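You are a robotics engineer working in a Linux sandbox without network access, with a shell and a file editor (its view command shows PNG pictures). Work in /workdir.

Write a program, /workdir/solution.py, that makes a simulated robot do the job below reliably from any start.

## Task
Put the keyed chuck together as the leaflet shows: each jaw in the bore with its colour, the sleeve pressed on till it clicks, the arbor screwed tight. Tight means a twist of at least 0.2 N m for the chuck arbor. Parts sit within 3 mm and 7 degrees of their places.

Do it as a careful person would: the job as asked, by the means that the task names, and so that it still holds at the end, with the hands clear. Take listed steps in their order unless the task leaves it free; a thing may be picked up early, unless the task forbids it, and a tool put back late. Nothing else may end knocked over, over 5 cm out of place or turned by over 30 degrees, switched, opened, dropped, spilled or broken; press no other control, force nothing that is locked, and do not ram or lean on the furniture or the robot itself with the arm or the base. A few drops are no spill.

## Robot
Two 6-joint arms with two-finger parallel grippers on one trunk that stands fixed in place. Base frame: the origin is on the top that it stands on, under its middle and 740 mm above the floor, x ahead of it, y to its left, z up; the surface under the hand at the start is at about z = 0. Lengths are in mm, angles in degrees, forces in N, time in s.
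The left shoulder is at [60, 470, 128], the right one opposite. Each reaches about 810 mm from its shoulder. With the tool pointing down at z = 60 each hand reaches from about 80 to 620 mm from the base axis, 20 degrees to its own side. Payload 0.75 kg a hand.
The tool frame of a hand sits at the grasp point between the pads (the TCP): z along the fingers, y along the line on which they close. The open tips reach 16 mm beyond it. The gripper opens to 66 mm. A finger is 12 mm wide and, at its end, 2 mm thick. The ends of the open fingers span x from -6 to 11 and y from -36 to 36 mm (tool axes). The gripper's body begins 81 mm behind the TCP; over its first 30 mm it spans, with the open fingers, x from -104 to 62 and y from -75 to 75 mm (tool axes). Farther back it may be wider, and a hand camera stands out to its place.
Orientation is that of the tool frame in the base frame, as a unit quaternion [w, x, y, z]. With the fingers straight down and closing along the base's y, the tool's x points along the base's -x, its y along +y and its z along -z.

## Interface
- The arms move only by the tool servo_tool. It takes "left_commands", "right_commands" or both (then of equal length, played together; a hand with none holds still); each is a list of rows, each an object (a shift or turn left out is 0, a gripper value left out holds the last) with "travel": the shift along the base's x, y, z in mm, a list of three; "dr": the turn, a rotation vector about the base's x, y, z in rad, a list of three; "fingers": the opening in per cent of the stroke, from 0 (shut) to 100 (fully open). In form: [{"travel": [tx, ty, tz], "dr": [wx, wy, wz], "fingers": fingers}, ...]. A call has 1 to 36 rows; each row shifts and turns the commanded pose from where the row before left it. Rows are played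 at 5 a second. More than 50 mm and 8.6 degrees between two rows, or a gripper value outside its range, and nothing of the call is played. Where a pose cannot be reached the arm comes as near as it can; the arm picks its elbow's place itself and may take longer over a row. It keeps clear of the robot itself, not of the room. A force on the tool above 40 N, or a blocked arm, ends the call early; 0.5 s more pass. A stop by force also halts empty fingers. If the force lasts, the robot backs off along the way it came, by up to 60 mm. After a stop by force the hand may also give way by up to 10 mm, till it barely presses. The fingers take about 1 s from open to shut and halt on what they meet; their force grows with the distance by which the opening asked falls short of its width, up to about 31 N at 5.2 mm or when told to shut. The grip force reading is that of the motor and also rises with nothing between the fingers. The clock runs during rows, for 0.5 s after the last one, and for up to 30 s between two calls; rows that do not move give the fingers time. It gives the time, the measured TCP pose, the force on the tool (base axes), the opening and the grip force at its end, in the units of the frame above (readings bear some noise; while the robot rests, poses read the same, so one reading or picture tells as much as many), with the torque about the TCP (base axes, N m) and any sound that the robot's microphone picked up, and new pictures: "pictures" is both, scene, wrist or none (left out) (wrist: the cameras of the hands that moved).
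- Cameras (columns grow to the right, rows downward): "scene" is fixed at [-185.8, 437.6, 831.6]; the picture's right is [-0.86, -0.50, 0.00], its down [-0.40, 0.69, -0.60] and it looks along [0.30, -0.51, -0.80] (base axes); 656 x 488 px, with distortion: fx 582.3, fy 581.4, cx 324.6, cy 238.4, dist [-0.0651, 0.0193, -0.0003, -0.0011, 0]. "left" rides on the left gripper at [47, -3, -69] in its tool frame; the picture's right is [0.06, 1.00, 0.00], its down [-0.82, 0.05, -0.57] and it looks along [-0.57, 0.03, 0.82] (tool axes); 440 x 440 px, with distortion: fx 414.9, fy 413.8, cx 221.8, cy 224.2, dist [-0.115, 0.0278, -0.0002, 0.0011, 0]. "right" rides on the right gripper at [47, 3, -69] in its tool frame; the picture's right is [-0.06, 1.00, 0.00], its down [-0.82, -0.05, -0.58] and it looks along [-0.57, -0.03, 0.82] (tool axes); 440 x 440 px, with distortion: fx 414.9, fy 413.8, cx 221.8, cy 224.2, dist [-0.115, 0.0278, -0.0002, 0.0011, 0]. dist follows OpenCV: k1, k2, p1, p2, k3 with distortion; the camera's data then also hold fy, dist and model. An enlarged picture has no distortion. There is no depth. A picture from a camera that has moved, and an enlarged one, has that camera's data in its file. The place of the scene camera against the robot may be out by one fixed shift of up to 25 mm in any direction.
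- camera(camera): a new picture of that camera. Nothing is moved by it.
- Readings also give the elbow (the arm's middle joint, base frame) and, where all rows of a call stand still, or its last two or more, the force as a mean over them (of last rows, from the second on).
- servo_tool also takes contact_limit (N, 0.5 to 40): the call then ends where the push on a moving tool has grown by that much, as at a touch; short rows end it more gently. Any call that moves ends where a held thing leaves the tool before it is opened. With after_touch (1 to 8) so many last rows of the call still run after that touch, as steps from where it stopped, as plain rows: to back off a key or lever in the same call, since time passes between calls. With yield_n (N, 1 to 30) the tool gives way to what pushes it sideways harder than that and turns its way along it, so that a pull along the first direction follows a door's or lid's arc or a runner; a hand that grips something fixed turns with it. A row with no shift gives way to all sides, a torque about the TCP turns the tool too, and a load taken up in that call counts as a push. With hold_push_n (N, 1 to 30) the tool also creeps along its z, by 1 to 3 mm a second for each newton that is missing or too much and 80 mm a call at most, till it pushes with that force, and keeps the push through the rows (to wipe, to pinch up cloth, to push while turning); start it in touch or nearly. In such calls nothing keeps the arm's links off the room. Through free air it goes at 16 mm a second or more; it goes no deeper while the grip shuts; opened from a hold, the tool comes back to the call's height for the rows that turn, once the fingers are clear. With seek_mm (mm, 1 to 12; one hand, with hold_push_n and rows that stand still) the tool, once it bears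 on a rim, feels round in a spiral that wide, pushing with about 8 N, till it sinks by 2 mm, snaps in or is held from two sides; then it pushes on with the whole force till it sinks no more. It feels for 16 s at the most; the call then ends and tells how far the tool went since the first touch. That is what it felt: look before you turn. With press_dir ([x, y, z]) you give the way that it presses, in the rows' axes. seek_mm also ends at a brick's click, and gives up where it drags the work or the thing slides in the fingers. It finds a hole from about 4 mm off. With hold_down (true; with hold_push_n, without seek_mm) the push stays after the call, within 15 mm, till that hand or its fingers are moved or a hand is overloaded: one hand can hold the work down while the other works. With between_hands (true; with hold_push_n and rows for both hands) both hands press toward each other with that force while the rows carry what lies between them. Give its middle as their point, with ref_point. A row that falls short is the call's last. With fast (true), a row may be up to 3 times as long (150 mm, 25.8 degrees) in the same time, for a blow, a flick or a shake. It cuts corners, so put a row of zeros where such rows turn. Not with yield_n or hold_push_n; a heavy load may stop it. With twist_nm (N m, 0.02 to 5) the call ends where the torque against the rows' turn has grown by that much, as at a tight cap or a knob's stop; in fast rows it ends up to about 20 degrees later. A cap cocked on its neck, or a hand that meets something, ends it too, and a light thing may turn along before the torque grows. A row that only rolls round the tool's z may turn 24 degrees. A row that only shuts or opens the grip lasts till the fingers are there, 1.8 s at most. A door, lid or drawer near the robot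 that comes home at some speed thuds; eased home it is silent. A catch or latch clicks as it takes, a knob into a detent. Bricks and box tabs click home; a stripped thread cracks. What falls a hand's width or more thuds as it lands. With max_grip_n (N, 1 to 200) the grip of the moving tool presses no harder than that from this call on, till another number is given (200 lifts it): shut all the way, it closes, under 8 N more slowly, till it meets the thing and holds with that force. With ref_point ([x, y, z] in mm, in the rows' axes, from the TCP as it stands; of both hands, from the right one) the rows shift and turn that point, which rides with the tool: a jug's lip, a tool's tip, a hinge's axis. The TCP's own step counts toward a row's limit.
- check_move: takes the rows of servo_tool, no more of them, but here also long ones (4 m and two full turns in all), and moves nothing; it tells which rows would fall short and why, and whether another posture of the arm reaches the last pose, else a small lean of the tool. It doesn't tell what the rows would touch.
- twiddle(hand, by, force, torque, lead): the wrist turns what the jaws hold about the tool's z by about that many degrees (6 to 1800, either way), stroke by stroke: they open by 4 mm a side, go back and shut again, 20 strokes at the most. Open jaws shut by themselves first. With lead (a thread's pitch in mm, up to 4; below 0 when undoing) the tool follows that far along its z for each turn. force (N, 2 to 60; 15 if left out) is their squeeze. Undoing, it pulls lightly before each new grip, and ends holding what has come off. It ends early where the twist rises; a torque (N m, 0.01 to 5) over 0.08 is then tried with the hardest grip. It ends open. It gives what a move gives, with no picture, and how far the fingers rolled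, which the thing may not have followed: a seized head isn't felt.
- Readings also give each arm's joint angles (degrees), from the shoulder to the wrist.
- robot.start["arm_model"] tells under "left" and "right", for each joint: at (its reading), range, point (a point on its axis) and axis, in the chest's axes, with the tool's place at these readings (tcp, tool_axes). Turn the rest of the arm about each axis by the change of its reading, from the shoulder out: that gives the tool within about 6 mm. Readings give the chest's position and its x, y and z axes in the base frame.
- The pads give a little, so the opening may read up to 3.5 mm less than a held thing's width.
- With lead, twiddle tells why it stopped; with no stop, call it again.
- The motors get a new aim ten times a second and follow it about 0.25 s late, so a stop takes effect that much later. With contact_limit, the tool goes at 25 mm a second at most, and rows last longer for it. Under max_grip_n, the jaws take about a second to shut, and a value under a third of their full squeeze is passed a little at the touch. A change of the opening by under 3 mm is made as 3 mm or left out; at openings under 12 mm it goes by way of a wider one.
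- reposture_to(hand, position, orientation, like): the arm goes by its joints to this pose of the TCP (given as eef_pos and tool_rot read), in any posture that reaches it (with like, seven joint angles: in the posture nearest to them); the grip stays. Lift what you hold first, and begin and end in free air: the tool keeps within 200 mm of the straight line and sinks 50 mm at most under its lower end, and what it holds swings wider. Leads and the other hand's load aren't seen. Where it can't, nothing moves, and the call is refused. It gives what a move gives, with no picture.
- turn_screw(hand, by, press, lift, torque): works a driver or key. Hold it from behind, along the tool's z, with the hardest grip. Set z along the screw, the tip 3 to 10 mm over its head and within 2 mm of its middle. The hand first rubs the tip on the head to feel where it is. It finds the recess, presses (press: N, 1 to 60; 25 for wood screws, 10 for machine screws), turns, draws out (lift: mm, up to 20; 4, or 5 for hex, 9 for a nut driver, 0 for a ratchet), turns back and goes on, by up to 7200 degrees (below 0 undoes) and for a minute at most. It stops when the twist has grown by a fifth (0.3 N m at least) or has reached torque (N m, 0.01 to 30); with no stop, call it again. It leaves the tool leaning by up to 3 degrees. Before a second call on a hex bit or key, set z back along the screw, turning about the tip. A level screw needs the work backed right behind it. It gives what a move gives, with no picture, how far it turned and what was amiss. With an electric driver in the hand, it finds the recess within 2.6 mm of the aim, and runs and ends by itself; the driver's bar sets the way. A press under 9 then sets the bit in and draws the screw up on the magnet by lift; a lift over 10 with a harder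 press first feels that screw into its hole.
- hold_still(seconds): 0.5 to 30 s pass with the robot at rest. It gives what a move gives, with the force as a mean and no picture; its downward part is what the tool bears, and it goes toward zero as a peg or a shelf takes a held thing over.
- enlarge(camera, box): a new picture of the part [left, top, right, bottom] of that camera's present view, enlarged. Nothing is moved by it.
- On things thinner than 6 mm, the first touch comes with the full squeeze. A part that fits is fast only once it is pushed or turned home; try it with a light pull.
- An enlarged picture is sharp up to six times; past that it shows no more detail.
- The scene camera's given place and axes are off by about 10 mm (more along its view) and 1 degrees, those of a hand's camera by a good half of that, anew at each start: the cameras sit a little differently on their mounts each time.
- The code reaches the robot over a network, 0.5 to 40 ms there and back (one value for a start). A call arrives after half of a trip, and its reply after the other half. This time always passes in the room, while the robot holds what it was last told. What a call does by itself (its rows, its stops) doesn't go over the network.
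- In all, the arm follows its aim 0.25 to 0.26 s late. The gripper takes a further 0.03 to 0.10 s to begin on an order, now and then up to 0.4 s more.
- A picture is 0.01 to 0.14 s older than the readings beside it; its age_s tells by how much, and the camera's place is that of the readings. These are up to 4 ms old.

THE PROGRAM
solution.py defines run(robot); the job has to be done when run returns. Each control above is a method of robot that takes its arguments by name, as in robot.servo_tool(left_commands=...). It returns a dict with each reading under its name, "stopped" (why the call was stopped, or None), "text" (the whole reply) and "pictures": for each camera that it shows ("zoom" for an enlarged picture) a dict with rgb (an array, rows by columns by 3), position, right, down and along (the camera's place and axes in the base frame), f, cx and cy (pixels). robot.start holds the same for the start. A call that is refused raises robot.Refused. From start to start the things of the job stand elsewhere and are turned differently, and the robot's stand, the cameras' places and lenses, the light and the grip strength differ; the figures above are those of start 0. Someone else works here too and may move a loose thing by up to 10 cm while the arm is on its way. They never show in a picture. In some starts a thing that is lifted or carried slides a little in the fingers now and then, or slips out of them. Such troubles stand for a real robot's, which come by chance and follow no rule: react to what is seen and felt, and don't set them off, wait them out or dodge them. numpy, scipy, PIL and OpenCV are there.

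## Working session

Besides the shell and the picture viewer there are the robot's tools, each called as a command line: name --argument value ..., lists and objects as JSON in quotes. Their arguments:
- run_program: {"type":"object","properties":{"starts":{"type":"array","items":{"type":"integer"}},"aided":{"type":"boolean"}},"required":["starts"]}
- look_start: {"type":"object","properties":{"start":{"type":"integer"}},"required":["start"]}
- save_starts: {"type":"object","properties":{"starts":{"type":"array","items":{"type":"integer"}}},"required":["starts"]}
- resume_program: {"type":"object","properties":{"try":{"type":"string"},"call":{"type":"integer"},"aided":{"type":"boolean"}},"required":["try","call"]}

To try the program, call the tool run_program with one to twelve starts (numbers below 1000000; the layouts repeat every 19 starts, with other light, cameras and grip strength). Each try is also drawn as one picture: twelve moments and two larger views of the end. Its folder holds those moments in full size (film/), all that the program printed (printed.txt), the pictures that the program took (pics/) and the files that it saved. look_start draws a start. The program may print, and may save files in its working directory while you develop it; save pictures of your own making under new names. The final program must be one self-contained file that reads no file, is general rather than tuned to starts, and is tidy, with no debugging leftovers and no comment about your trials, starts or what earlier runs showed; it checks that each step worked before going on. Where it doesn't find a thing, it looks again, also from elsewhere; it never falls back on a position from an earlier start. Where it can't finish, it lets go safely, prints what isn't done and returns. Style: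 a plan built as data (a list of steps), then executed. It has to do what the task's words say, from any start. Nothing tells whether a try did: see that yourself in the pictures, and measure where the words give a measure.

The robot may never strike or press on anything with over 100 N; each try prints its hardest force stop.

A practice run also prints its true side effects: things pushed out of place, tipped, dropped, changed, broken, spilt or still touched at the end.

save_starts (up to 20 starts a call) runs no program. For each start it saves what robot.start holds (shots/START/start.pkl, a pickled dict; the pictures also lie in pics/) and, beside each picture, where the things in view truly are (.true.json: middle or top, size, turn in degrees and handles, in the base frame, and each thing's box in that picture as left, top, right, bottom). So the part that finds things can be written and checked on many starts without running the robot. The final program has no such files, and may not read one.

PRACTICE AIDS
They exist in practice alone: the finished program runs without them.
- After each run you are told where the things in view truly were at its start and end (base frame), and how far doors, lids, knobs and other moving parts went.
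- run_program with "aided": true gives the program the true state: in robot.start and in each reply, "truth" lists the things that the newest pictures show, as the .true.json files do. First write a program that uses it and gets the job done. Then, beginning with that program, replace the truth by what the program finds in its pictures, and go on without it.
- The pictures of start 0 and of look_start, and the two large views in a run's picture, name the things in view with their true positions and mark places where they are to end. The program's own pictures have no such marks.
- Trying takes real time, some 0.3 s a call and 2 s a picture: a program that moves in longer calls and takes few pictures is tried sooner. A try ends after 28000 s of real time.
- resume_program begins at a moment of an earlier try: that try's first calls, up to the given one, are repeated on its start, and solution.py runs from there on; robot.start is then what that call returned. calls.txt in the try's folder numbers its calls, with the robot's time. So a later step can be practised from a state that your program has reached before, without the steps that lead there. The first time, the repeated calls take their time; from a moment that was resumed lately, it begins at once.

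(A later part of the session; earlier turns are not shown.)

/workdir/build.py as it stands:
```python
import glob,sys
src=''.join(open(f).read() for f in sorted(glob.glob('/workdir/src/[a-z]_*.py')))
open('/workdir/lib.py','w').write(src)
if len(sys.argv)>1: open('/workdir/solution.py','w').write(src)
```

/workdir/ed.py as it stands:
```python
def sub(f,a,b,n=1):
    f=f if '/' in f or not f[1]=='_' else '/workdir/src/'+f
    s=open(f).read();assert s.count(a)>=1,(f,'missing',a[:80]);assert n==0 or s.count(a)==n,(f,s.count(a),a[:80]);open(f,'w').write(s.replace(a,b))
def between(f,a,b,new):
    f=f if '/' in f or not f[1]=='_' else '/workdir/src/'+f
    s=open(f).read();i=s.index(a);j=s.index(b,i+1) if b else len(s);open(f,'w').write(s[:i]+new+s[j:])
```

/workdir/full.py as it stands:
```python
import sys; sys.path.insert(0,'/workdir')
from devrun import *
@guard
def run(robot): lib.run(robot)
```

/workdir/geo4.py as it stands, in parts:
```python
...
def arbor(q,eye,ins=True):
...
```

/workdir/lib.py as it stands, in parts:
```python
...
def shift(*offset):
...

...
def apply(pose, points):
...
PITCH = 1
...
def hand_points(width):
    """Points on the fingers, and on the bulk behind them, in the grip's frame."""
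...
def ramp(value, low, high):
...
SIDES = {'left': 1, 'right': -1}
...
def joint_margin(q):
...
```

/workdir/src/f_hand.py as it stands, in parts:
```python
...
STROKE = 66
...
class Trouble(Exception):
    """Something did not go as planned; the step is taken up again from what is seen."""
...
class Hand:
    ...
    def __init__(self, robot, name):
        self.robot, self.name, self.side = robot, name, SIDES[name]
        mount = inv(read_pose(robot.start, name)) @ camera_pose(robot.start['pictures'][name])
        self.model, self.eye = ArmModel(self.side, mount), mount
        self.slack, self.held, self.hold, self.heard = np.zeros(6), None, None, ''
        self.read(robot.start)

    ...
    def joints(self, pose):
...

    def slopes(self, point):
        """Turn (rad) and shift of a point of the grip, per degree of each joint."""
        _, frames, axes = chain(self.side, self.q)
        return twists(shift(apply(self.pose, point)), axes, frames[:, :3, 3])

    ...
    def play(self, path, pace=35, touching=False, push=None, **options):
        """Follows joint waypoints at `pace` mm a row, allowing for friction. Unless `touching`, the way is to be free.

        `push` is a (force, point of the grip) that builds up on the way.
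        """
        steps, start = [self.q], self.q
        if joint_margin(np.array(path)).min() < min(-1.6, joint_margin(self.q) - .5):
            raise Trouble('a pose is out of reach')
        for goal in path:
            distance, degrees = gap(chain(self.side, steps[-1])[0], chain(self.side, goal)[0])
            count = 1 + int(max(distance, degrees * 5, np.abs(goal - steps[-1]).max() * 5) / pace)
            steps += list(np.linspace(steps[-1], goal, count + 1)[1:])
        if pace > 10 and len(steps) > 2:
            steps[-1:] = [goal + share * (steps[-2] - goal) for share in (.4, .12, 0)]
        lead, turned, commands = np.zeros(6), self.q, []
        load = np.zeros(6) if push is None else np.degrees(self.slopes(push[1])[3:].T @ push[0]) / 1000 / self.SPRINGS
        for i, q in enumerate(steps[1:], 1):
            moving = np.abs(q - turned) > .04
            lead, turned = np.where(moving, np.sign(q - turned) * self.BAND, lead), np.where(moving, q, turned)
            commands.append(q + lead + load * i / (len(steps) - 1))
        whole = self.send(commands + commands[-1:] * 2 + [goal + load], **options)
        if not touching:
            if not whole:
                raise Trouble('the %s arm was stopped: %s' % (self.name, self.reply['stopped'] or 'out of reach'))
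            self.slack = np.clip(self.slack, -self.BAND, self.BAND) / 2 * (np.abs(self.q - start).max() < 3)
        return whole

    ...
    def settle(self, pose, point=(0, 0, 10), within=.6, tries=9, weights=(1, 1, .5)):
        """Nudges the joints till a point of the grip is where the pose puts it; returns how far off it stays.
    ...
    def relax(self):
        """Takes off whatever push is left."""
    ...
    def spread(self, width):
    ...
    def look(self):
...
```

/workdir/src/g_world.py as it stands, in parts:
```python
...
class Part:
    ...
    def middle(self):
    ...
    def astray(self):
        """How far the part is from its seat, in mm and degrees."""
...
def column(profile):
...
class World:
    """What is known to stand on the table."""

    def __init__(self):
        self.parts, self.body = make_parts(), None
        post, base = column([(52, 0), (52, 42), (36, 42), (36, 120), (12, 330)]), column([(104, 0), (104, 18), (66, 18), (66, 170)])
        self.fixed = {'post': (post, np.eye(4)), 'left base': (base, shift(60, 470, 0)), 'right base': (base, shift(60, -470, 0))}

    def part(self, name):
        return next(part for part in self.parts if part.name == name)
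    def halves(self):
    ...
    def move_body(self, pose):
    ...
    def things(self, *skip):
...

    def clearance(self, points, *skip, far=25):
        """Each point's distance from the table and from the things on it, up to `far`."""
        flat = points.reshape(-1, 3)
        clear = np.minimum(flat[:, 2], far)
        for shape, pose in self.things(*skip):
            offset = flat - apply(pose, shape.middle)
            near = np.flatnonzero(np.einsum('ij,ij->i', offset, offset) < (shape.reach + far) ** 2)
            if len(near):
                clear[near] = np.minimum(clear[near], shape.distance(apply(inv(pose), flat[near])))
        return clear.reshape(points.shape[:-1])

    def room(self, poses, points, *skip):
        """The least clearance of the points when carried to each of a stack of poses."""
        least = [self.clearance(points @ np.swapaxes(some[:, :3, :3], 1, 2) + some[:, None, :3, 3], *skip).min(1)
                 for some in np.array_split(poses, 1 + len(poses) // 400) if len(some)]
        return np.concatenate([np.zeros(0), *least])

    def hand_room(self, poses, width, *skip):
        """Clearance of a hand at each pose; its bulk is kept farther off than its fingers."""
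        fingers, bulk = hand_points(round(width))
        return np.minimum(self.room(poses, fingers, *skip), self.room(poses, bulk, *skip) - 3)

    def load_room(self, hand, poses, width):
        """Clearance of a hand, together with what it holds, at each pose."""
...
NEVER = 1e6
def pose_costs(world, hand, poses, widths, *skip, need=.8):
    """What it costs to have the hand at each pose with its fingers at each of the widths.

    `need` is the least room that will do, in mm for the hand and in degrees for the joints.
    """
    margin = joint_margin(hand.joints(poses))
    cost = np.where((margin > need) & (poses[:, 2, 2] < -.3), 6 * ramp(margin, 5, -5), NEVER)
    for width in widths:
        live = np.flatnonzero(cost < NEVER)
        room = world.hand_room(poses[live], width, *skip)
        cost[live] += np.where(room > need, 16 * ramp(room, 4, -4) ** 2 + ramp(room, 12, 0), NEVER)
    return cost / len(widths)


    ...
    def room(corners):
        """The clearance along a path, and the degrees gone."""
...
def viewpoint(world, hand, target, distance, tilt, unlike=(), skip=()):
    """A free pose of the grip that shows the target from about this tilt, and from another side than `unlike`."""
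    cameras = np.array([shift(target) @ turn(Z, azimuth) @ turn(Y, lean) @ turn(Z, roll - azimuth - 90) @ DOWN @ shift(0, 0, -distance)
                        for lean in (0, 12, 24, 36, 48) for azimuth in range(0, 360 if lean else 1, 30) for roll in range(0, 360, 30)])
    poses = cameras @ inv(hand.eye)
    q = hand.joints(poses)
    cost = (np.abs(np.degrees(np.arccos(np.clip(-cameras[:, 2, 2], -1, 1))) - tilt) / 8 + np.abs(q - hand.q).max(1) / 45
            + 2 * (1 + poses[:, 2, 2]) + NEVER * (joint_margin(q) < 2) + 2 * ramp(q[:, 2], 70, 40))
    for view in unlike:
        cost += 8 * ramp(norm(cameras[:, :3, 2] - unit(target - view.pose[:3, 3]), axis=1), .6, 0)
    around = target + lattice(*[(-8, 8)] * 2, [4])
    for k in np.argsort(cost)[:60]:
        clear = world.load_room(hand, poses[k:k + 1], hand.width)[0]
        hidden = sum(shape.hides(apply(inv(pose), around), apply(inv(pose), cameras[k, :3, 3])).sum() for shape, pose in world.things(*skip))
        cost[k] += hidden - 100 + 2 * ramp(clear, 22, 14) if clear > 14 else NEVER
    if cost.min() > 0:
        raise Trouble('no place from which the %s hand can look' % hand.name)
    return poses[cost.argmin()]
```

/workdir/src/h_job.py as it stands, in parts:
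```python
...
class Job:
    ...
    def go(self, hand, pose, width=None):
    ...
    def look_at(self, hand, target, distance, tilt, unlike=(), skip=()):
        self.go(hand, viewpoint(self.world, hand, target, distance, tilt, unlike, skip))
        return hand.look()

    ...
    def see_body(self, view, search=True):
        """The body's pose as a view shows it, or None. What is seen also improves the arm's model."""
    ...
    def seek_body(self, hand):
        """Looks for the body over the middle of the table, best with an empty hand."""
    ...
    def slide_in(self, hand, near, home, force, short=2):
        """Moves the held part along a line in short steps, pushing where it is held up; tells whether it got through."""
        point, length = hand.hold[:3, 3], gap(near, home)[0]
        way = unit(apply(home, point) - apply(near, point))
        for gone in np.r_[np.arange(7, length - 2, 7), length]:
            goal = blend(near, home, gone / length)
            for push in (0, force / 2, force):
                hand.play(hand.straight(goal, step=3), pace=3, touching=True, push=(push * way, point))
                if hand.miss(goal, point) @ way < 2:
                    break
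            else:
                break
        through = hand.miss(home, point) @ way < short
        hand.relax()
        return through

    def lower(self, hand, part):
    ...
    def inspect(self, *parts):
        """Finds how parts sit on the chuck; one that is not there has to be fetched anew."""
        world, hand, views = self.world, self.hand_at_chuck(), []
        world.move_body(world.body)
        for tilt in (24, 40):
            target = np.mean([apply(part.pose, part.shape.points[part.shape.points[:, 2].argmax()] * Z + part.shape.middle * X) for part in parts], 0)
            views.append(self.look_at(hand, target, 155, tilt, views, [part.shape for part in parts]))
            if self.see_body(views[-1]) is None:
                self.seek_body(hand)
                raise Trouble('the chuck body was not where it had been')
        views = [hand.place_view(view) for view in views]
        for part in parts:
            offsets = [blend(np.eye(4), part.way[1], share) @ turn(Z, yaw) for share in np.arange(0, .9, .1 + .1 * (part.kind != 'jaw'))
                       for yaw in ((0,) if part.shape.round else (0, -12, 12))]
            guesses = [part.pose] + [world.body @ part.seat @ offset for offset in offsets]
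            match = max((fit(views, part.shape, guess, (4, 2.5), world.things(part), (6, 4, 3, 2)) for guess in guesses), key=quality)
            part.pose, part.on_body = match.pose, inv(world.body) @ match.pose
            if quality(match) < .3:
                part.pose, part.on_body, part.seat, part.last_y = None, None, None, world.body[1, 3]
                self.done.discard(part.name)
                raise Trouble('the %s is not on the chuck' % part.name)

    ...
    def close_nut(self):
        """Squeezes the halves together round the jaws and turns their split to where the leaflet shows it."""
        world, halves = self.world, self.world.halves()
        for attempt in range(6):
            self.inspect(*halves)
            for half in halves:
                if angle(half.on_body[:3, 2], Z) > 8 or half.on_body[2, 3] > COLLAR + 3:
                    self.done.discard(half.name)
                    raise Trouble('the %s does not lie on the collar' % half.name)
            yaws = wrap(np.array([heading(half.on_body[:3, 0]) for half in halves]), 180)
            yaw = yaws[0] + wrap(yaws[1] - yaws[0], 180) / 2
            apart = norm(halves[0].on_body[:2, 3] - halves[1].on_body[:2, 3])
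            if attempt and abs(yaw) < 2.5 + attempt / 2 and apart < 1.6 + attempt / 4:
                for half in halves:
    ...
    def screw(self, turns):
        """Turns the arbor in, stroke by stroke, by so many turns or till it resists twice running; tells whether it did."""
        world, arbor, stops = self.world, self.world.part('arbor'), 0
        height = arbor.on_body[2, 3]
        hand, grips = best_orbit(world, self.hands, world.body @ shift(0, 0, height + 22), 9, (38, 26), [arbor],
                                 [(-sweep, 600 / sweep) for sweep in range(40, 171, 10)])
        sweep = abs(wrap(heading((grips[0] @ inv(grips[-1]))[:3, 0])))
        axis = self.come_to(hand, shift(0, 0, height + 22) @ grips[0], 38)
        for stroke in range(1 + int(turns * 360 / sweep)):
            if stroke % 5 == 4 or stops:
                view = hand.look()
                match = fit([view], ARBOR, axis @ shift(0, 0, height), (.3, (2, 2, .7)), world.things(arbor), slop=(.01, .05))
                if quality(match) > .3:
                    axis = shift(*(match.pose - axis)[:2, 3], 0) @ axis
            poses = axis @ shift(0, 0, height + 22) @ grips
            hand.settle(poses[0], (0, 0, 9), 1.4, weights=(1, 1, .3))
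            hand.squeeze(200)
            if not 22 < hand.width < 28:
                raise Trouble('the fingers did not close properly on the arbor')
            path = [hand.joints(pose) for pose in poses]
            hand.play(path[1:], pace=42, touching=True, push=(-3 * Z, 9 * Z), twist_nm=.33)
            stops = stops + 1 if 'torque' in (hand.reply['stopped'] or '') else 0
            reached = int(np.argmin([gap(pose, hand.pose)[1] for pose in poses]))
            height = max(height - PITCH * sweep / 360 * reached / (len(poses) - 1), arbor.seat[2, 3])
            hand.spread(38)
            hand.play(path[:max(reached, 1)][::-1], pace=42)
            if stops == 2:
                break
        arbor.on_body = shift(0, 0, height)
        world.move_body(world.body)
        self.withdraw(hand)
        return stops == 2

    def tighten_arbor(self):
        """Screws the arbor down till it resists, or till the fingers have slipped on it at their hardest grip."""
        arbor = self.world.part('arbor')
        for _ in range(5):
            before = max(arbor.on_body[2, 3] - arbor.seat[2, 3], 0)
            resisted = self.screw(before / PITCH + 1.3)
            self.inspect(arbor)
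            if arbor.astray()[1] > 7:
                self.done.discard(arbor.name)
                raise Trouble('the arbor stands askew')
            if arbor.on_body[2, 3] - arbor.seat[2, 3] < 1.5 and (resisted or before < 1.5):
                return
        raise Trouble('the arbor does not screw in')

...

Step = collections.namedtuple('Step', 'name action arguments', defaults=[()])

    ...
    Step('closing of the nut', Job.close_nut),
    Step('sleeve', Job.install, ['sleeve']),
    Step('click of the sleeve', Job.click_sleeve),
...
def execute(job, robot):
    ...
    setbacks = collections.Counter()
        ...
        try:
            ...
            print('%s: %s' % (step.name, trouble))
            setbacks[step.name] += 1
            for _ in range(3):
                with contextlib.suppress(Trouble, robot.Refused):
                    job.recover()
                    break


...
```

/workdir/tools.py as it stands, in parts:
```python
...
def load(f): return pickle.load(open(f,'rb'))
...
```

View /workdir/tmp/a.png

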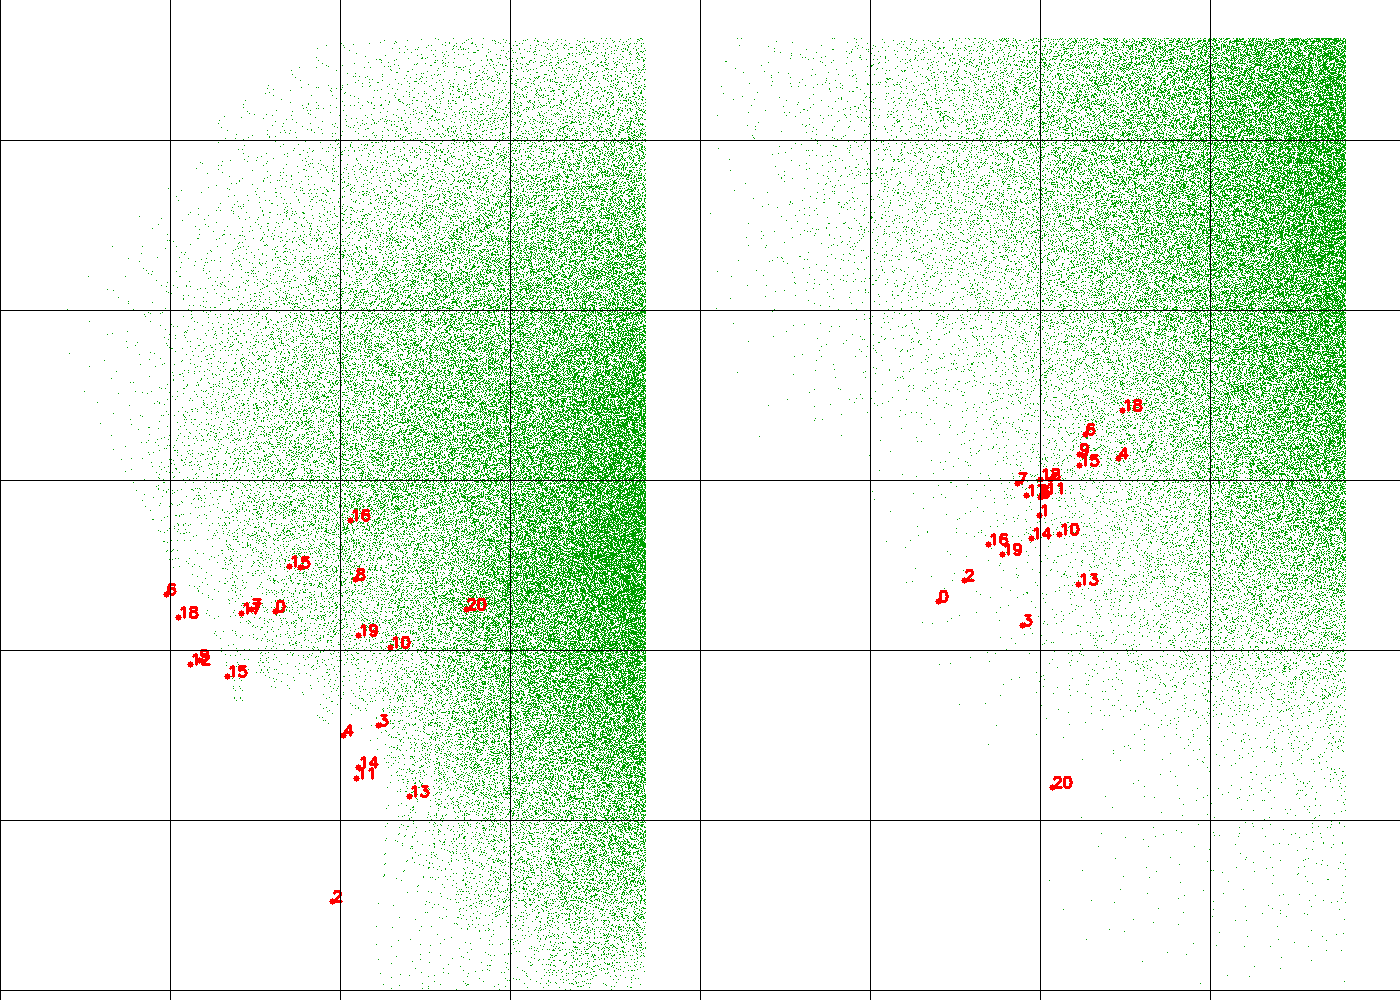

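```bash
cd /workdir && python - <<'E'
import json,glob,numpy as np
for s in range(19):
    T={}
    for f in glob.glob(f'shots/{s}/pics/*.true.json'):
        for t in json.load(open(f))['things']: T[t['name']+str(np.round(t['centre']))]=t
    o=[]
    for t in T.values():
        c=t['centre'];r=np.hypot(c[0]-60,abs(c[1])-470)
        if r<190 and 'board' not in t['name']: o.append(f"{t['name']} {c} r{r:.0f} yaw{t['yaw']} t{t.get('tilt')}")
    print(s,o)
E
python show.py 041_start12 119 120
```

```text
0 []
1 ['chuck arbor [126.0, -314.0, 13.0] r169 yaw-12.0 t90']
2 ['split nut half [60.0, 306.0, 14.0] r164 yaw83.0 t0']
3 ['chuck arbor [74.0, -325.0, 12.0] r146 yaw-131.0 t101']
4 ['chuck arbor [55.0, -311.0, 14.0] r159 yaw-103.0 t87']
5 []
6 ['split nut half [140.0, 333.0, 14.0] r159 yaw-74.0 t0', 'chuck arbor [44.0, -303.0, 14.0] r168 yaw-123.0 t86']
7 ['red chuck jaw [137.0, 316.0, 36.0] r172 yaw-62.0 t0']
8 ['split nut half [77.0, 292.0, 14.0] r179 yaw22.0 t0', 'chuck arbor [42.0, -318.0, 13.0] r153 yaw30.0 t90']
9 []
10 ['back ring [82.0, -294.0, 20.0] r177 yaw-87.0 t0', 'chuck arbor [147.0, -334.0, 22.0] r161 yaw-72.0 t90']
11 ['split nut half [128.0, 337.0, 13.0] r149 yaw18.0 t18']
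12 []
13 ['split nut half [109.0, 293.0, 14.0] r184 yaw-148.0 t0']
14 ['split nut half [80.0, 296.0, 13.0] r175 yaw-109.0 t19']
15 ['split nut half [70.0, 286.0, 14.0] r184 yaw23.0 t0']
16 ['split nut half [173.0, 336.0, 14.0] r175 yaw162.0 t0']
17 ['back ring [75.0, -302.0, 20.0] r169 yaw-76.0 t0', 'chuck arbor [151.0, -358.0, 13.0] r144 yaw-14.0 t90']
18 []
```

View /workdir/tmp/a.png

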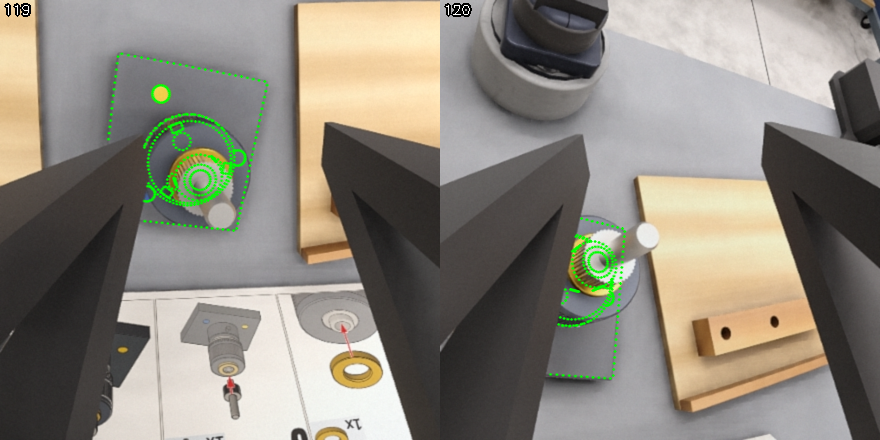

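```bash
cd /workdir && python - <<'E'
from ed import *
sub('g_world.py',"""shift(60, -470, 0))}
""","""shift(60, -470, 0))}
        self.zones = [(column([(113, 0), (113, 82), (60, 100)]), shift(60, 470 * side, 0)) for side in SIDES.values()]
""")
sub('g_world.py','''    """What is known to stand on the table."""''','''    """What is known to stand on the table, and the zones round the arms' bases that the robot keeps its hands out of."""''')
sub('g_world.py',"def clearance(self, points, *skip, far=25):","def clearance(self, points, *skip, far=25, zones=()):")
sub('g_world.py',"""        for shape, pose in self.things(*skip):
            offset""","""        for shape, pose in (*self.things(*skip), *zones):
            offset""")
sub('g_world.py',"def room(self, poses, points, *skip):","def room(self, poses, points, *skip, zones=()):")
sub('g_world.py',"+ some[:, None, :3, 3], *skip).min(1)","+ some[:, None, :3, 3], *skip, zones=zones).min(1)")
sub('g_world.py',"""        fingers, bulk = hand_points(round(width))
        return np.minimum(self.room(poses, fingers, *skip), self.room(poses, bulk, *skip) - 3)""","""        fingers, bulk = (self.room(poses, points, *skip, zones=self.zones) for points in hand_points(round(width)))
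        return np.minimum(fingers, bulk - 3)""")
sub('g_world.py',"""    margin = joint_margin(hand.joints(poses))
    cost = np.where((margin > need) & (poses[:, 2, 2] < -.3), 6 * ramp(margin, 5, -5), NEVER)
""","""    q = hand.joints(poses)
    margin = joint_margin(q)
    cost = np.where((margin > need) & (poses[:, 2, 2] < -.3), 6 * ramp(margin, 5, -5) + hand.misgivings(q), NEVER)
""")
sub('g_world.py',"+ 2 * ramp(q[:, 2], 70, 40))","+ 2 * ramp(q[:, 2], 70, 40) + hand.misgivings(q))")
sub('f_hand.py',"self.slack, self.held, self.hold, self.heard = np.zeros(6), None, None, ''","self.slack, self.held, self.hold, self.heard, self.balks = np.zeros(6), None, None, '', []")
sub('f_hand.py',"""    def slopes(self, point):""",'''    def misgivings(self, q):
        """A cost for joint angles near those at which something went wrong."""
        return sum(3 * ramp(np.abs(q - balk).max(-1), 22, 6) for balk in self.balks)

    def slopes(self, point):''')
sub('f_hand.py',"""            if not whole:
                raise""","""            if not whole:
                self.balks.append(goal)
                raise""")
sub('h_job.py',"""            hand.relax()
            part = hand.held
""","""            hand.balks.append(hand.q)
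            hand.relax()
            part = hand.held
""")
between('h_job.py',"        world.move_body(world.body)\n        for tilt in (24, 40):","        views = [hand.place_view","""        world.move_body(world.body)
        target = np.mean([part.middle() for part in parts], 0)
        target[2] = apply(parts[0].pose, parts[0].shape.points)[:, 2].max() - 25 * (parts[0].kind == 'arbor')
        for tilt in (24, 40):
            views.append(self.look_at(hand, target, 155, tilt, views, [part.shape for part in parts]))
            if self.see_body(views[-1]) is None and len(views) == 1:
                self.seek_body(hand)
                raise Trouble('the chuck body was not where it had been')
""")
sub('h_job.py',"""        self.go(hand, viewpoint(self.world, hand, target, distance, tilt, unlike, skip))
        return hand.look()""","""        self.go(hand, viewpoint(self.world, hand, target, distance, tilt, unlike, skip), STROKE)
        if hand.width < STROKE - 5:
            hand.spread(STROKE)
        return hand.look()""")
sub('g_world.py',"clear = world.load_room(hand, poses[k:k + 1], hand.width)[0]","clear = world.hand_room(poses[k:k + 1], STROKE)[0]")
between('h_job.py',"        for _ in range(5):\n            before = max(arbor","        raise Trouble('the arbor does not screw in')","""        for _ in range(6):
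            self.inspect(arbor)
            if arbor.astray()[1] > 7:
                self.done.discard(arbor.name)
                raise Trouble('the arbor stands askew')
            thread = max(arbor.on_body[2, 3] - arbor.seat[2, 3], 0)
            if thread < 1.5 and tight:
                return
            tight = self.screw(thread / PITCH + 1.3) or thread < 1.5
""")
sub('h_job.py',"""        arbor = self.world.part('arbor')
        for _ in range(6):""","""        arbor, tight = self.world.part('arbor'), False
        for _ in range(6):""")
sub('h_job.py',"height + 22","height + 23.5",0)
sub('h_job.py',"hand.settle(poses[0], (0, 0, 9), 1.4, weights=(1, 1, .3))","hand.settle(poses[0], (0, 0, 9), 1.6, weights=(1, 1, .8))")
sub('h_job.py',"""            hand.spread(38)
            hand.play(path[:max""","""            arbor.on_body = shift(0, 0, height)
            hand.spread(38)
            hand.play(path[:max""")
sub('h_job.py',"""        arbor.on_body = shift(0, 0, height)
        world.move_body(world.body)
        self.withdraw""","""        world.move_body(world.body)
        self.withdraw""")
sub('h_job.py',"""        world, halves = self.world, self.world.halves()
        for attempt""","""        world, halves = self.world, self.world.halves()
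        if world.part('sleeve').on_body is not None:
            return
        for attempt""")
sub('h_job.py',"Step = collections.namedtuple('Step', 'name action arguments', defaults=[()])","Step = collections.namedtuple('Step', 'name action arguments relies_on', defaults=[(), None])")
sub('h_job.py',"Step('sleeve', Job.install, ['sleeve']),","Step('sleeve', Job.install, ['sleeve'], 'closing of the nut'),")
sub('h_job.py',"""            setbacks[step.name] += 1
""","""            setbacks[step.name] += 1
            job.done.discard(step.relies_on)
""")
E
grep -n "look_at(" src/h_job.py; python build.py; cp full.py solution.py
cat > s <<'E'
#!/bin/bash
# s RUN : key lines
for d in runs/$1*; do echo "== $d"; grep -n "${2:-STEP\|TROUBLE\|MOVE\|ASTRAY\|!!\|orbit\|nut yaw\|pressed\|screwed\|slide_in\|end real\|Error}" $d/out.txt | cut -c1-${W:-200}; done
E
chmod +x s
```

```text
23:    def look_at(self, hand, target, distance, tilt, unlike=(), skip=()):
44:            self.see_body(self.look_at(hand, apply(self.world.body, 55 * Z), 200, 24, (), [BODY]))
67:            views.append(self.look_at(hand, apply(self.world.body, 55 * Z), 215, tilt, views, [BODY]))
201:            views.append(self.look_at(hand, middle, 165, tilt, views, [part.shape]))
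377:            views.append(self.look_at(hand, target, 155, tilt, views, [part.shape for part in parts]))
```

run_program --starts '[0,1,2,3,4,5]' --aided true

```text
start 0: the program ran to its end; ended at 1108 s after 507 calls; force stops 0; side effects: none; picture: runs/043_start0/film.png
truly, at the start (base frame, mm): chuck body on its stand middle [135.0, 22.0, 50.0], turned 128.0 degrees; red chuck jaw middle [205.0, 283.0, 36.0], turned -95.0 degrees; yellow chuck jaw middle [200.0, 228.0, 36.0], turned -95.0 degrees; blue chuck jaw middle [194.0, 173.0, 36.0], turned -95.0 degrees; split nut half middle [52.0, 167.0, 14.0], turned 13.0 degrees; split nut half middle [223.0, 325.0, 11.0], turned 131.0 degrees; back ring middle [87.0, -223.0, 20.0], turned -89.0 degrees; knurled sleeve middle [47.0, -125.0, 28.0], turned -100.0 degrees; chuck arbor middle [184.0, -288.0, 16.0], turned -89.0 degrees; chuck leaflet middle [388.0, 28.0, 133.0], turned -94.0 degrees; jaw board middle [155.0, 232.0, 16.0], turned -95.0 degrees; sleeve board middle [126.0, -175.0, 13.0], turned -89.0 degrees
truly, at the end (base frame, mm): chuck body on its stand middle [136.0, 22.0, 50.0], turned 128.0 degrees; back ring middle [135.0, 22.0, 98.0], turned -82.0 degrees; knurled sleeve middle [136.0, 22.0, 76.0], turned -57.0 degrees; chuck arbor middle [136.0, 22.0, 120.0], turned -71.0 degrees; jaw board middle [154.0, 233.0, 16.0], turned -95.0 degrees; sleeve board middle [126.0, -175.0, 13.0], turned -89.0 degrees
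the chuck is assembled

start 1: the program ran to its end; ended at 658 s after 323 calls; force stops 0; side effects: none; picture: runs/043_start1/film.png
truly, at the start (base frame, mm): chuck body on its stand middle [128.0, 9.0, 50.0], turned 64.0 degrees; red chuck jaw middle [205.0, 335.0, 36.0], turned -81.0 degrees; yellow chuck jaw middle [214.0, 281.0, 36.0], turned -81.0 degrees; blue chuck jaw middle [222.0, 226.0, 36.0], turned -81.0 degrees; split nut half middle [80.0, 243.0, 12.0], turned -108.0 degrees; split nut half middle [172.0, 225.0, 14.0], turned -96.0 degrees; back ring middle [89.0, -253.0, 20.0], turned -78.0 degrees; knurled sleeve middle [157.0, -119.0, 28.0], turned -142.0 degrees; chuck arbor middle [126.0, -314.0, 13.0], turned -12.0 degrees; chuck leaflet middle [412.0, 15.0, 133.0], turned -88.0 degrees; sleeve board middle [119.0, -198.0, 13.0], turned -78.0 degrees; jaw board middle [169.0, 274.0, 16.0], turned -81.0 degrees
truly, at the end (base frame, mm): chuck body on its stand middle [128.0, 9.0, 50.0], turned 64.0 degrees; red chuck jaw middle [117.0, 15.0, 56.0], turned -163.0 degrees; yellow chuck jaw middle [172.0, 236.0, 19.0], turned 38.0 degrees; blue chuck jaw middle [222.0, 225.0, 36.0], turned -82.0 degrees; split nut half middle [80.0, 242.0, 12.0], turned -109.0 degrees; split nut half middle [172.0, 224.0, 14.0], turned -96.0 degrees; back ring middle [89.0, -253.0, 20.0], turned -78.0 degrees; knurled sleeve middle [157.0, -119.0, 28.0], turned -142.0 degrees; chuck arbor middle [126.0, -314.0, 13.0], turned -12.0 degrees; jaw board middle [169.0, 273.0, 16.0], turned -81.0 degrees; sleeve board middle [119.0, -198.0, 13.0], turned -78.0 degrees
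yellow jaw: no hand can bring the yellow jaw to its place
yellow jaw: no hand can bring the yellow jaw to its place
yellow jaw: the right arm was stopped: stopped in row 6 (right hand): the held thing left the tool; the commanded pose is now the measured one
yellow jaw: the yellow jaw was not found
yellow jaw: the yellow jaw was not found
yellow jaw: the yellow jaw was not found
yellow jaw: the yellow jaw was not found
not done: yellow jaw, blue jaw, first nut half, second nut half, closing of the nut, sleeve, click of the sleeve, back ring, arbor, tightening of the arbor

start 2: the program ran to its end; ended at 996 s after 506 calls; force stops 0; side effects: none; picture: runs/043_start2/film.png
truly, at the start (base frame, mm): chuck body on its stand middle [194.0, 22.0, 50.0], turned 153.0 degrees; red chuck jaw middle [186.0, 313.0, 36.0], turned -74.0 degrees; yellow chuck jaw middle [202.0, 260.0, 36.0], turned -74.0 degrees; blue chuck jaw middle [217.0, 207.0, 36.0], turned -74.0 degrees; split nut half middle [60.0, 306.0, 14.0], turned 83.0 degrees; split nut half middle [138.0, 164.0, 14.0], turned 107.0 degrees; back ring middle [137.0, -263.0, 20.0], turned -81.0 degrees; knurled sleeve middle [179.0, -155.0, 28.0], turned 9.0 degrees; chuck arbor middle [2.0, -210.0, 13.0], turned 121.0 degrees; chuck leaflet middle [406.0, -45.0, 133.0], turned -86.0 degrees; sleeve board middle [170.0, -209.0, 13.0], turned -81.0 degrees; jaw board middle [159.0, 248.0, 16.0], turned -74.0 degrees
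truly, at the end (base frame, mm): chuck body on its stand middle [194.0, 22.0, 50.0], turned 153.0 degrees; red chuck jaw middle [188.0, 11.0, 56.0], turned 79.0 degrees; yellow chuck jaw middle [206.0, 23.0, 56.0], turned -60.0 degrees; blue chuck jaw middle [178.0, 84.0, 25.0], turned 97.0 degrees; split nut half middle [60.0, 306.0, 14.0], turned 83.0 degrees; split nut half middle [138.0, 164.0, 14.0], turned 107.0 degrees; back ring middle [137.0, -263.0, 20.0], turned -81.0 degrees; knurled sleeve middle [179.0, -155.0, 28.0], turned 9.0 degrees; chuck arbor middle [2.0, -210.0, 13.0], turned 121.0 degrees; jaw board middle [158.0, 248.0, 16.0], turned -74.0 degrees; sleeve board middle [170.0, -209.0, 13.0], turned -81.0 degrees
blue jaw: the blue jaw is not on the chuck
blue jaw: the blue jaw was not found
blue jaw: the blue jaw was not found
blue jaw: the blue jaw was not found
blue jaw: the blue jaw was not found
blue jaw: the blue jaw was not found
blue jaw: the blue jaw was not found
not done: blue jaw, first nut half, second nut half, closing of the nut, sleeve, click of the sleeve, back ring, arbor, tightening of the arbor

start 3: the program ran to its end; ended at 1478 s after 874 calls; force stops 1, the hardest at 40 N; side effects: none; picture: runs/043_start3/film.png
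truly, at the start (base frame, mm): chuck body on its stand middle [129.0, 21.0, 50.0], turned 116.0 degrees; red chuck jaw middle [169.0, 286.0, 36.0], turned -106.0 degrees; yellow chuck jaw middle [154.0, 233.0, 36.0], turned -106.0 degrees; blue chuck jaw middle [139.0, 180.0, 36.0], turned -106.0 degrees; split nut half middle [38.0, 264.0, 14.0], turned -25.0 degrees; split nut half middle [99.0, 194.0, 14.0], turned -30.0 degrees; back ring middle [77.0, -243.0, 20.0], turned -102.0 degrees; knurled sleeve middle [69.0, -167.0, 28.0], turned 163.0 degrees; chuck arbor middle [74.0, -325.0, 12.0], turned -131.0 degrees; chuck leaflet middle [367.0, 51.0, 133.0], turned -95.0 degrees; sleeve board middle [126.0, -204.0, 13.0], turned -102.0 degrees; jaw board middle [111.0, 246.0, 16.0], turned -106.0 degrees
truly, at the end (base frame, mm): chuck body on its stand middle [129.0, 22.0, 50.0], turned 116.0 degrees; red chuck jaw middle [117.0, 16.0, 56.0], turned -27.0 degrees; blue chuck jaw middle [130.0, 34.0, 56.0], turned -13.0 degrees; split nut half middle [125.0, 33.0, 67.0], turned 111.0 degrees; split nut half middle [134.0, 10.0, 67.0], turned -68.0 degrees; back ring middle [77.0, -243.0, 20.0], turned -102.0 degrees; knurled sleeve middle [131.0, 21.0, 80.0], turned 131.0 degrees; chuck arbor middle [74.0, -325.0, 12.0], turned -131.0 degrees; jaw board middle [111.0, 246.0, 16.0], turned -106.0 degrees; sleeve board middle [126.0, -204.0, 13.0], turned -102.0 degrees; chuck leaflet middle [376.0, 31.0, 133.0], turned -87.0 degrees
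click of the sleeve: the sleeve does not go home
click of the sleeve: the sleeve does not go home
click of the sleeve: the sleeve does not go home
click of the sleeve: the sleeve does not go home
click of the sleeve: the sleeve does not go home
click of the sleeve: the sleeve does not go home
click of the sleeve: the sleeve does not go home
not done: sleeve, click of the sleeve, back ring, arbor, tightening of the arbor

start 4: the program ran to its end; ended at 509 s after 277 calls; force stops 0; side effects: none; picture: runs/043_start4/film.png
truly, at the start (base frame, mm): chuck body on its stand middle [160.0, 9.0, 50.0], turned 68.0 degrees; red chuck jaw middle [212.0, 291.0, 36.0], turned -85.0 degrees; yellow chuck jaw middle [217.0, 236.0, 36.0], turned -85.0 degrees; blue chuck jaw middle [222.0, 182.0, 36.0], turned -85.0 degrees; split nut half middle [164.0, 212.0, 14.0], turned -177.0 degrees; split nut half middle [106.0, 147.0, 14.0], turned -112.0 degrees; back ring middle [37.0, -238.0, 20.0], turned -97.0 degrees; knurled sleeve middle [133.0, -141.0, 28.0], turned -87.0 degrees; chuck arbor middle [55.0, -311.0, 14.0], turned -103.0 degrees; chuck leaflet middle [415.0, 40.0, 133.0], turned -94.0 degrees; jaw board middle [172.0, 232.0, 16.0], turned -85.0 degrees; sleeve board middle [83.0, -195.0, 13.0], turned -97.0 degrees
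truly, at the end (base frame, mm): chuck body on its stand middle [238.0, -10.0, 50.0], turned 67.0 degrees; red chuck jaw middle [227.0, -5.0, 56.0], turned -107.0 degrees; yellow chuck jaw middle [240.0, -23.0, 56.0], turned -165.0 degrees; blue chuck jaw middle [303.0, 73.0, 5.0], turned 169.0 degrees; split nut half middle [164.0, 212.0, 14.0], turned -177.0 degrees; split nut half middle [106.0, 147.0, 14.0], turned -112.0 degrees; back ring middle [37.0, -238.0, 20.0], turned -97.0 degrees; knurled sleeve middle [133.0, -141.0, 28.0], turned -87.0 degrees; chuck arbor middle [55.0, -311.0, 14.0], turned -103.0 degrees; jaw board middle [172.0, 232.0, 16.0], turned -85.0 degrees; sleeve board middle [83.0, -195.0, 13.0], turned -97.0 degrees
blue jaw: the blue jaw is not on the chuck
blue jaw: no hand can bring the blue jaw to its place
blue jaw: no hand can bring the blue jaw to its place
blue jaw: no hand can bring the blue jaw to its place
blue jaw: no hand can bring the blue jaw to its place
blue jaw: no hand can bring the blue jaw to its place
blue jaw: no hand can bring the blue jaw to its place
not done: blue jaw, first nut half, second nut half, closing of the nut, sleeve, click of the sleeve, back ring, arbor, tightening of the arbor

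start 5: the program ran to its end; ended at 1147 s after 506 calls; force stops 0; side effects: none; picture: runs/043_start5/film.png
truly, at the start (base frame, mm): chuck body on its stand middle [179.0, 36.0, 50.0], turned -169.0 degrees; red chuck jaw middle [163.0, 293.0, 36.0], turned -80.0 degrees; yellow chuck jaw middle [173.0, 238.0, 36.0], turned -80.0 degrees; blue chuck jaw middle [183.0, 184.0, 36.0], turned -80.0 degrees; split nut half middle [100.0, 214.0, 14.0], turned -124.0 degrees; split nut half middle [173.0, 138.0, 13.0], turned 66.0 degrees; back ring middle [106.0, -245.0, 20.0], turned -70.0 degrees; knurled sleeve middle [139.0, -112.0, 28.0], turned -44.0 degrees; chuck arbor middle [210.0, -178.0, 39.0], turned 103.0 degrees; chuck leaflet middle [405.0, -8.0, 133.0], turned -79.0 degrees; sleeve board middle [127.0, -186.0, 13.0], turned -70.0 degrees; jaw board middle [129.0, 230.0, 16.0], turned -80.0 degrees
truly, at the end (base frame, mm): chuck body on its stand middle [179.0, 36.0, 50.0], turned -169.0 degrees; yellow chuck jaw middle [188.0, 44.0, 56.0], turned -19.0 degrees; blue chuck jaw middle [167.0, 40.0, 56.0], turned 157.0 degrees; split nut half middle [166.0, 31.0, 67.0], turned -170.0 degrees; split nut half middle [189.0, 39.0, 67.0], turned 10.0 degrees; back ring middle [106.0, -245.0, 20.0], turned -70.0 degrees; knurled sleeve middle [139.0, -112.0, 28.0], turned -44.0 degrees; chuck arbor middle [210.0, -178.0, 39.0], turned 103.0 degrees; jaw board middle [129.0, 231.0, 16.0], turned -80.0 degrees; sleeve board middle [127.0, -186.0, 13.0], turned -70.0 degrees
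closing of the nut: the second nut half is not on the chuck
second nut half: the second nut half was not found
second nut half: the second nut half was not found
second nut half: the second nut half was not found
second nut half: the second nut half was not found
second nut half: the second nut half was not found
second nut half: the second nut half was not found
second nut half: the second nut half was not found
not done: second nut half, closing of the nut, sleeve, click of the sleeve, back ring, arbor, tightening of the arbor
```

```bash
cd /workdir; grep -h 'end real' runs/043*/out.txt; ./s 043_start1 | head -40; ./s 043_start2 | sed -n 1,20p;  ./s 043_start4 | sed -n 1,22p
```

```text
[507 1108s] end real 723.76 cpu 131.93
[323 658s] end real 521.75 cpu 179.65
[506 996s] end real 718.15 cpu 239.36
[874 1478s] end real 986.13 cpu 175.53
[277 509s] end real 361.28 cpu 88.75
[506 1147s] end real 912.35 cpu 404.90
== runs/043_start1
1:[0 0s] STEP survey of the table real1
43:[45 95s] STEP search for the parts real51
56:[71 156s] STEP red jaw real179
61:[76 182s]    MOVE 8.3 left [211.  339.7  66.8] lean45@59 y149 w 9 rest None from [208.3 335.1   9. ] t0@-46 x-11
81:[96 214s]    slide_in True [-0.1  0.3 -1.7] 0.3deg
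90:[103 224s]    ASTRAY red jaw 1.53 4.55 [-1.3  3.7 31. ] t18@83 x90 true [ 0.6 12.5 56. ] y133 t16
91:[103 224s] STEP yellow jaw real210
96:[107 232s] TROUBLE no hand can bring the yellow jaw to its place
98:[109 236s] STEP yellow jaw real219
103:[113 244s] TROUBLE no hand can bring the yellow jaw to its place
105:[115 248s] STEP yellow jaw real227
110:[119 254s]    MOVE 15.8 right [218.2 268.3  62.6] lean60@-82 y8 w 9 rest None from [216.4 281.2   9. ] t0@26 x-82
118:[130 283s]   !! stopped in row 6 (right hand): the held thing left the tool; the commanded pose is now the measured one
119:[130 283s] TROUBLE the right arm was stopped: stopped in row 6 (right hand): the held thing left the tool; the commanded pose is now the measured one
121:[132 284s] STEP yellow jaw real244
140:[178 375s] TROUBLE the yellow jaw was not found
142:[181 384s] STEP yellow jaw real315
161:[227 467s] TROUBLE the yellow jaw was not found
163:[229 476s] STEP yellow jaw real390
178:[267 544s] TROUBLE the yellow jaw was not found
180:[269 553s] STEP yellow jaw real448
201:[319 645s] TROUBLE the yellow jaw was not found
203:[323 658s] end real 521.75 cpu 179.65
== runs/043_start2
1:[0 0s] STEP survey of the table real1
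44:[46 101s] STEP search for the parts real55
57:[72 162s] STEP red jaw real186
62:[77 188s]    MOVE 5.6 left [195.1 310.3  67.9] lean30@-93 y-3 w 9 rest None from [195.2 313.1   9. ] t0@7 x-73
82:[100 226s]    slide_in True [ 0.1 -0.8 -1.2] 0.2deg
91:[107 236s]    ASTRAY red jaw 0.84 1.37 [ 0.1  5.6 29.8] t15@89 x90 true [ 0.4 12.5 56. ] y-74 t14
92:[107 236s] STEP yellow jaw real220
97:[111 244s]    MOVE 0.9 left [211.6 259.6  68. ] lean0@-2 y87 w 9 rest None from [211.6 259.6   9. ] t0@-2 x-73
117:[137 287s]    slide_in True [-0.  -0.8 -0.7] 0.0deg
126:[144 297s]    ASTRAY yellow jaw 1.58 2.02 [-5.3 -2.6 30.4] t15@-147 x-150 true [-10.2  -6.3  56. ] y147 t17
127:[144 297s] STEP blue jaw real252
132:[148 304s]    MOVE 4.6 left [226.7 206.1  68.3] lean15@146 y-124 w 9 rest None from [226.8 206.    9. ] t0@-47 x-74
152:[175 355s]    slide_in False [ -1.2   1.8 -17.2] 1.4deg
158:[185 368s]    slide_in False [  1.3  -2.3 -12. ] 0.3deg
164:[196 384s]    slide_in True [ 0.8 -0.2 -1.2] 0.2deg
173:[203 394s] TROUBLE the blue jaw is not on the chuck
175:[205 396s] STEP blue jaw real301
196:[254 495s] TROUBLE the blue jaw was not found
198:[256 498s] STEP blue jaw real381
== runs/043_start4
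1:[0 0s] STEP survey of the table real1
46:[46 101s] STEP search for the parts real53
60:[72 161s] STEP red jaw real186
65:[77 188s]    MOVE 2.0 left [211.  294.6  67.7] lean15@15 y105 w 9 rest None from [208.5 293.9   9. ] t0@-162 x-85
85:[100 223s]    slide_in True [ 0.5  0.3 -1.6] 0.1deg
94:[107 235s]    ASTRAY red jaw 1.08 1.18 [-0.1  6.2 29.5] t14@87 x90 true [ 0.3 12.1 56. ] y-174 t16
95:[107 235s] STEP yellow jaw real217
100:[111 243s]    MOVE 1.5 left [211.4 239.4  67.7] lean15@175 y85 w 9 rest None from [214.  239.2   9. ] t0@-9 x-85
120:[135 283s]    slide_in True [ 0.1 -1.7  6.1] 0.7deg
129:[142 296s]    ASTRAY yellow jaw 1.06 0.76 [-5.8 -2.7 29.2] t14@-149 x-150 true [-11.2  -6.9  56. ] y128 t15
130:[142 296s] STEP blue jaw real248
135:[146 304s]    MOVE 1.0 left [218.9 184.1  67.9] lean7@159 y-111 w 9 rest None from [220.1 183.6   9. ] t0@-19 x-1
155:[169 346s]    slide_in False [ -2.6   0.2 -14.7] 0.9deg
161:[179 359s]    slide_in False [ -4.4   0.3 -14.9] 0.9deg
167:[187 371s]    slide_in False [-1.7  1.3 -8.7] 0.8deg
173:[199 388s]    slide_in False [ -3.1   2.8 -11.1] 1.0deg
179:[208 400s]    slide_in False [-0.5  1.2 -7.9] 0.5deg
185:[222 421s]    slide_in True [-4.2 -1.7 -0.3] 0.2deg
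194:[229 432s] TROUBLE the blue jaw is not on the chuck
196:[231 434s] STEP blue jaw real319
203:[243 456s] TROUBLE no hand can bring the blue jaw to its place
```

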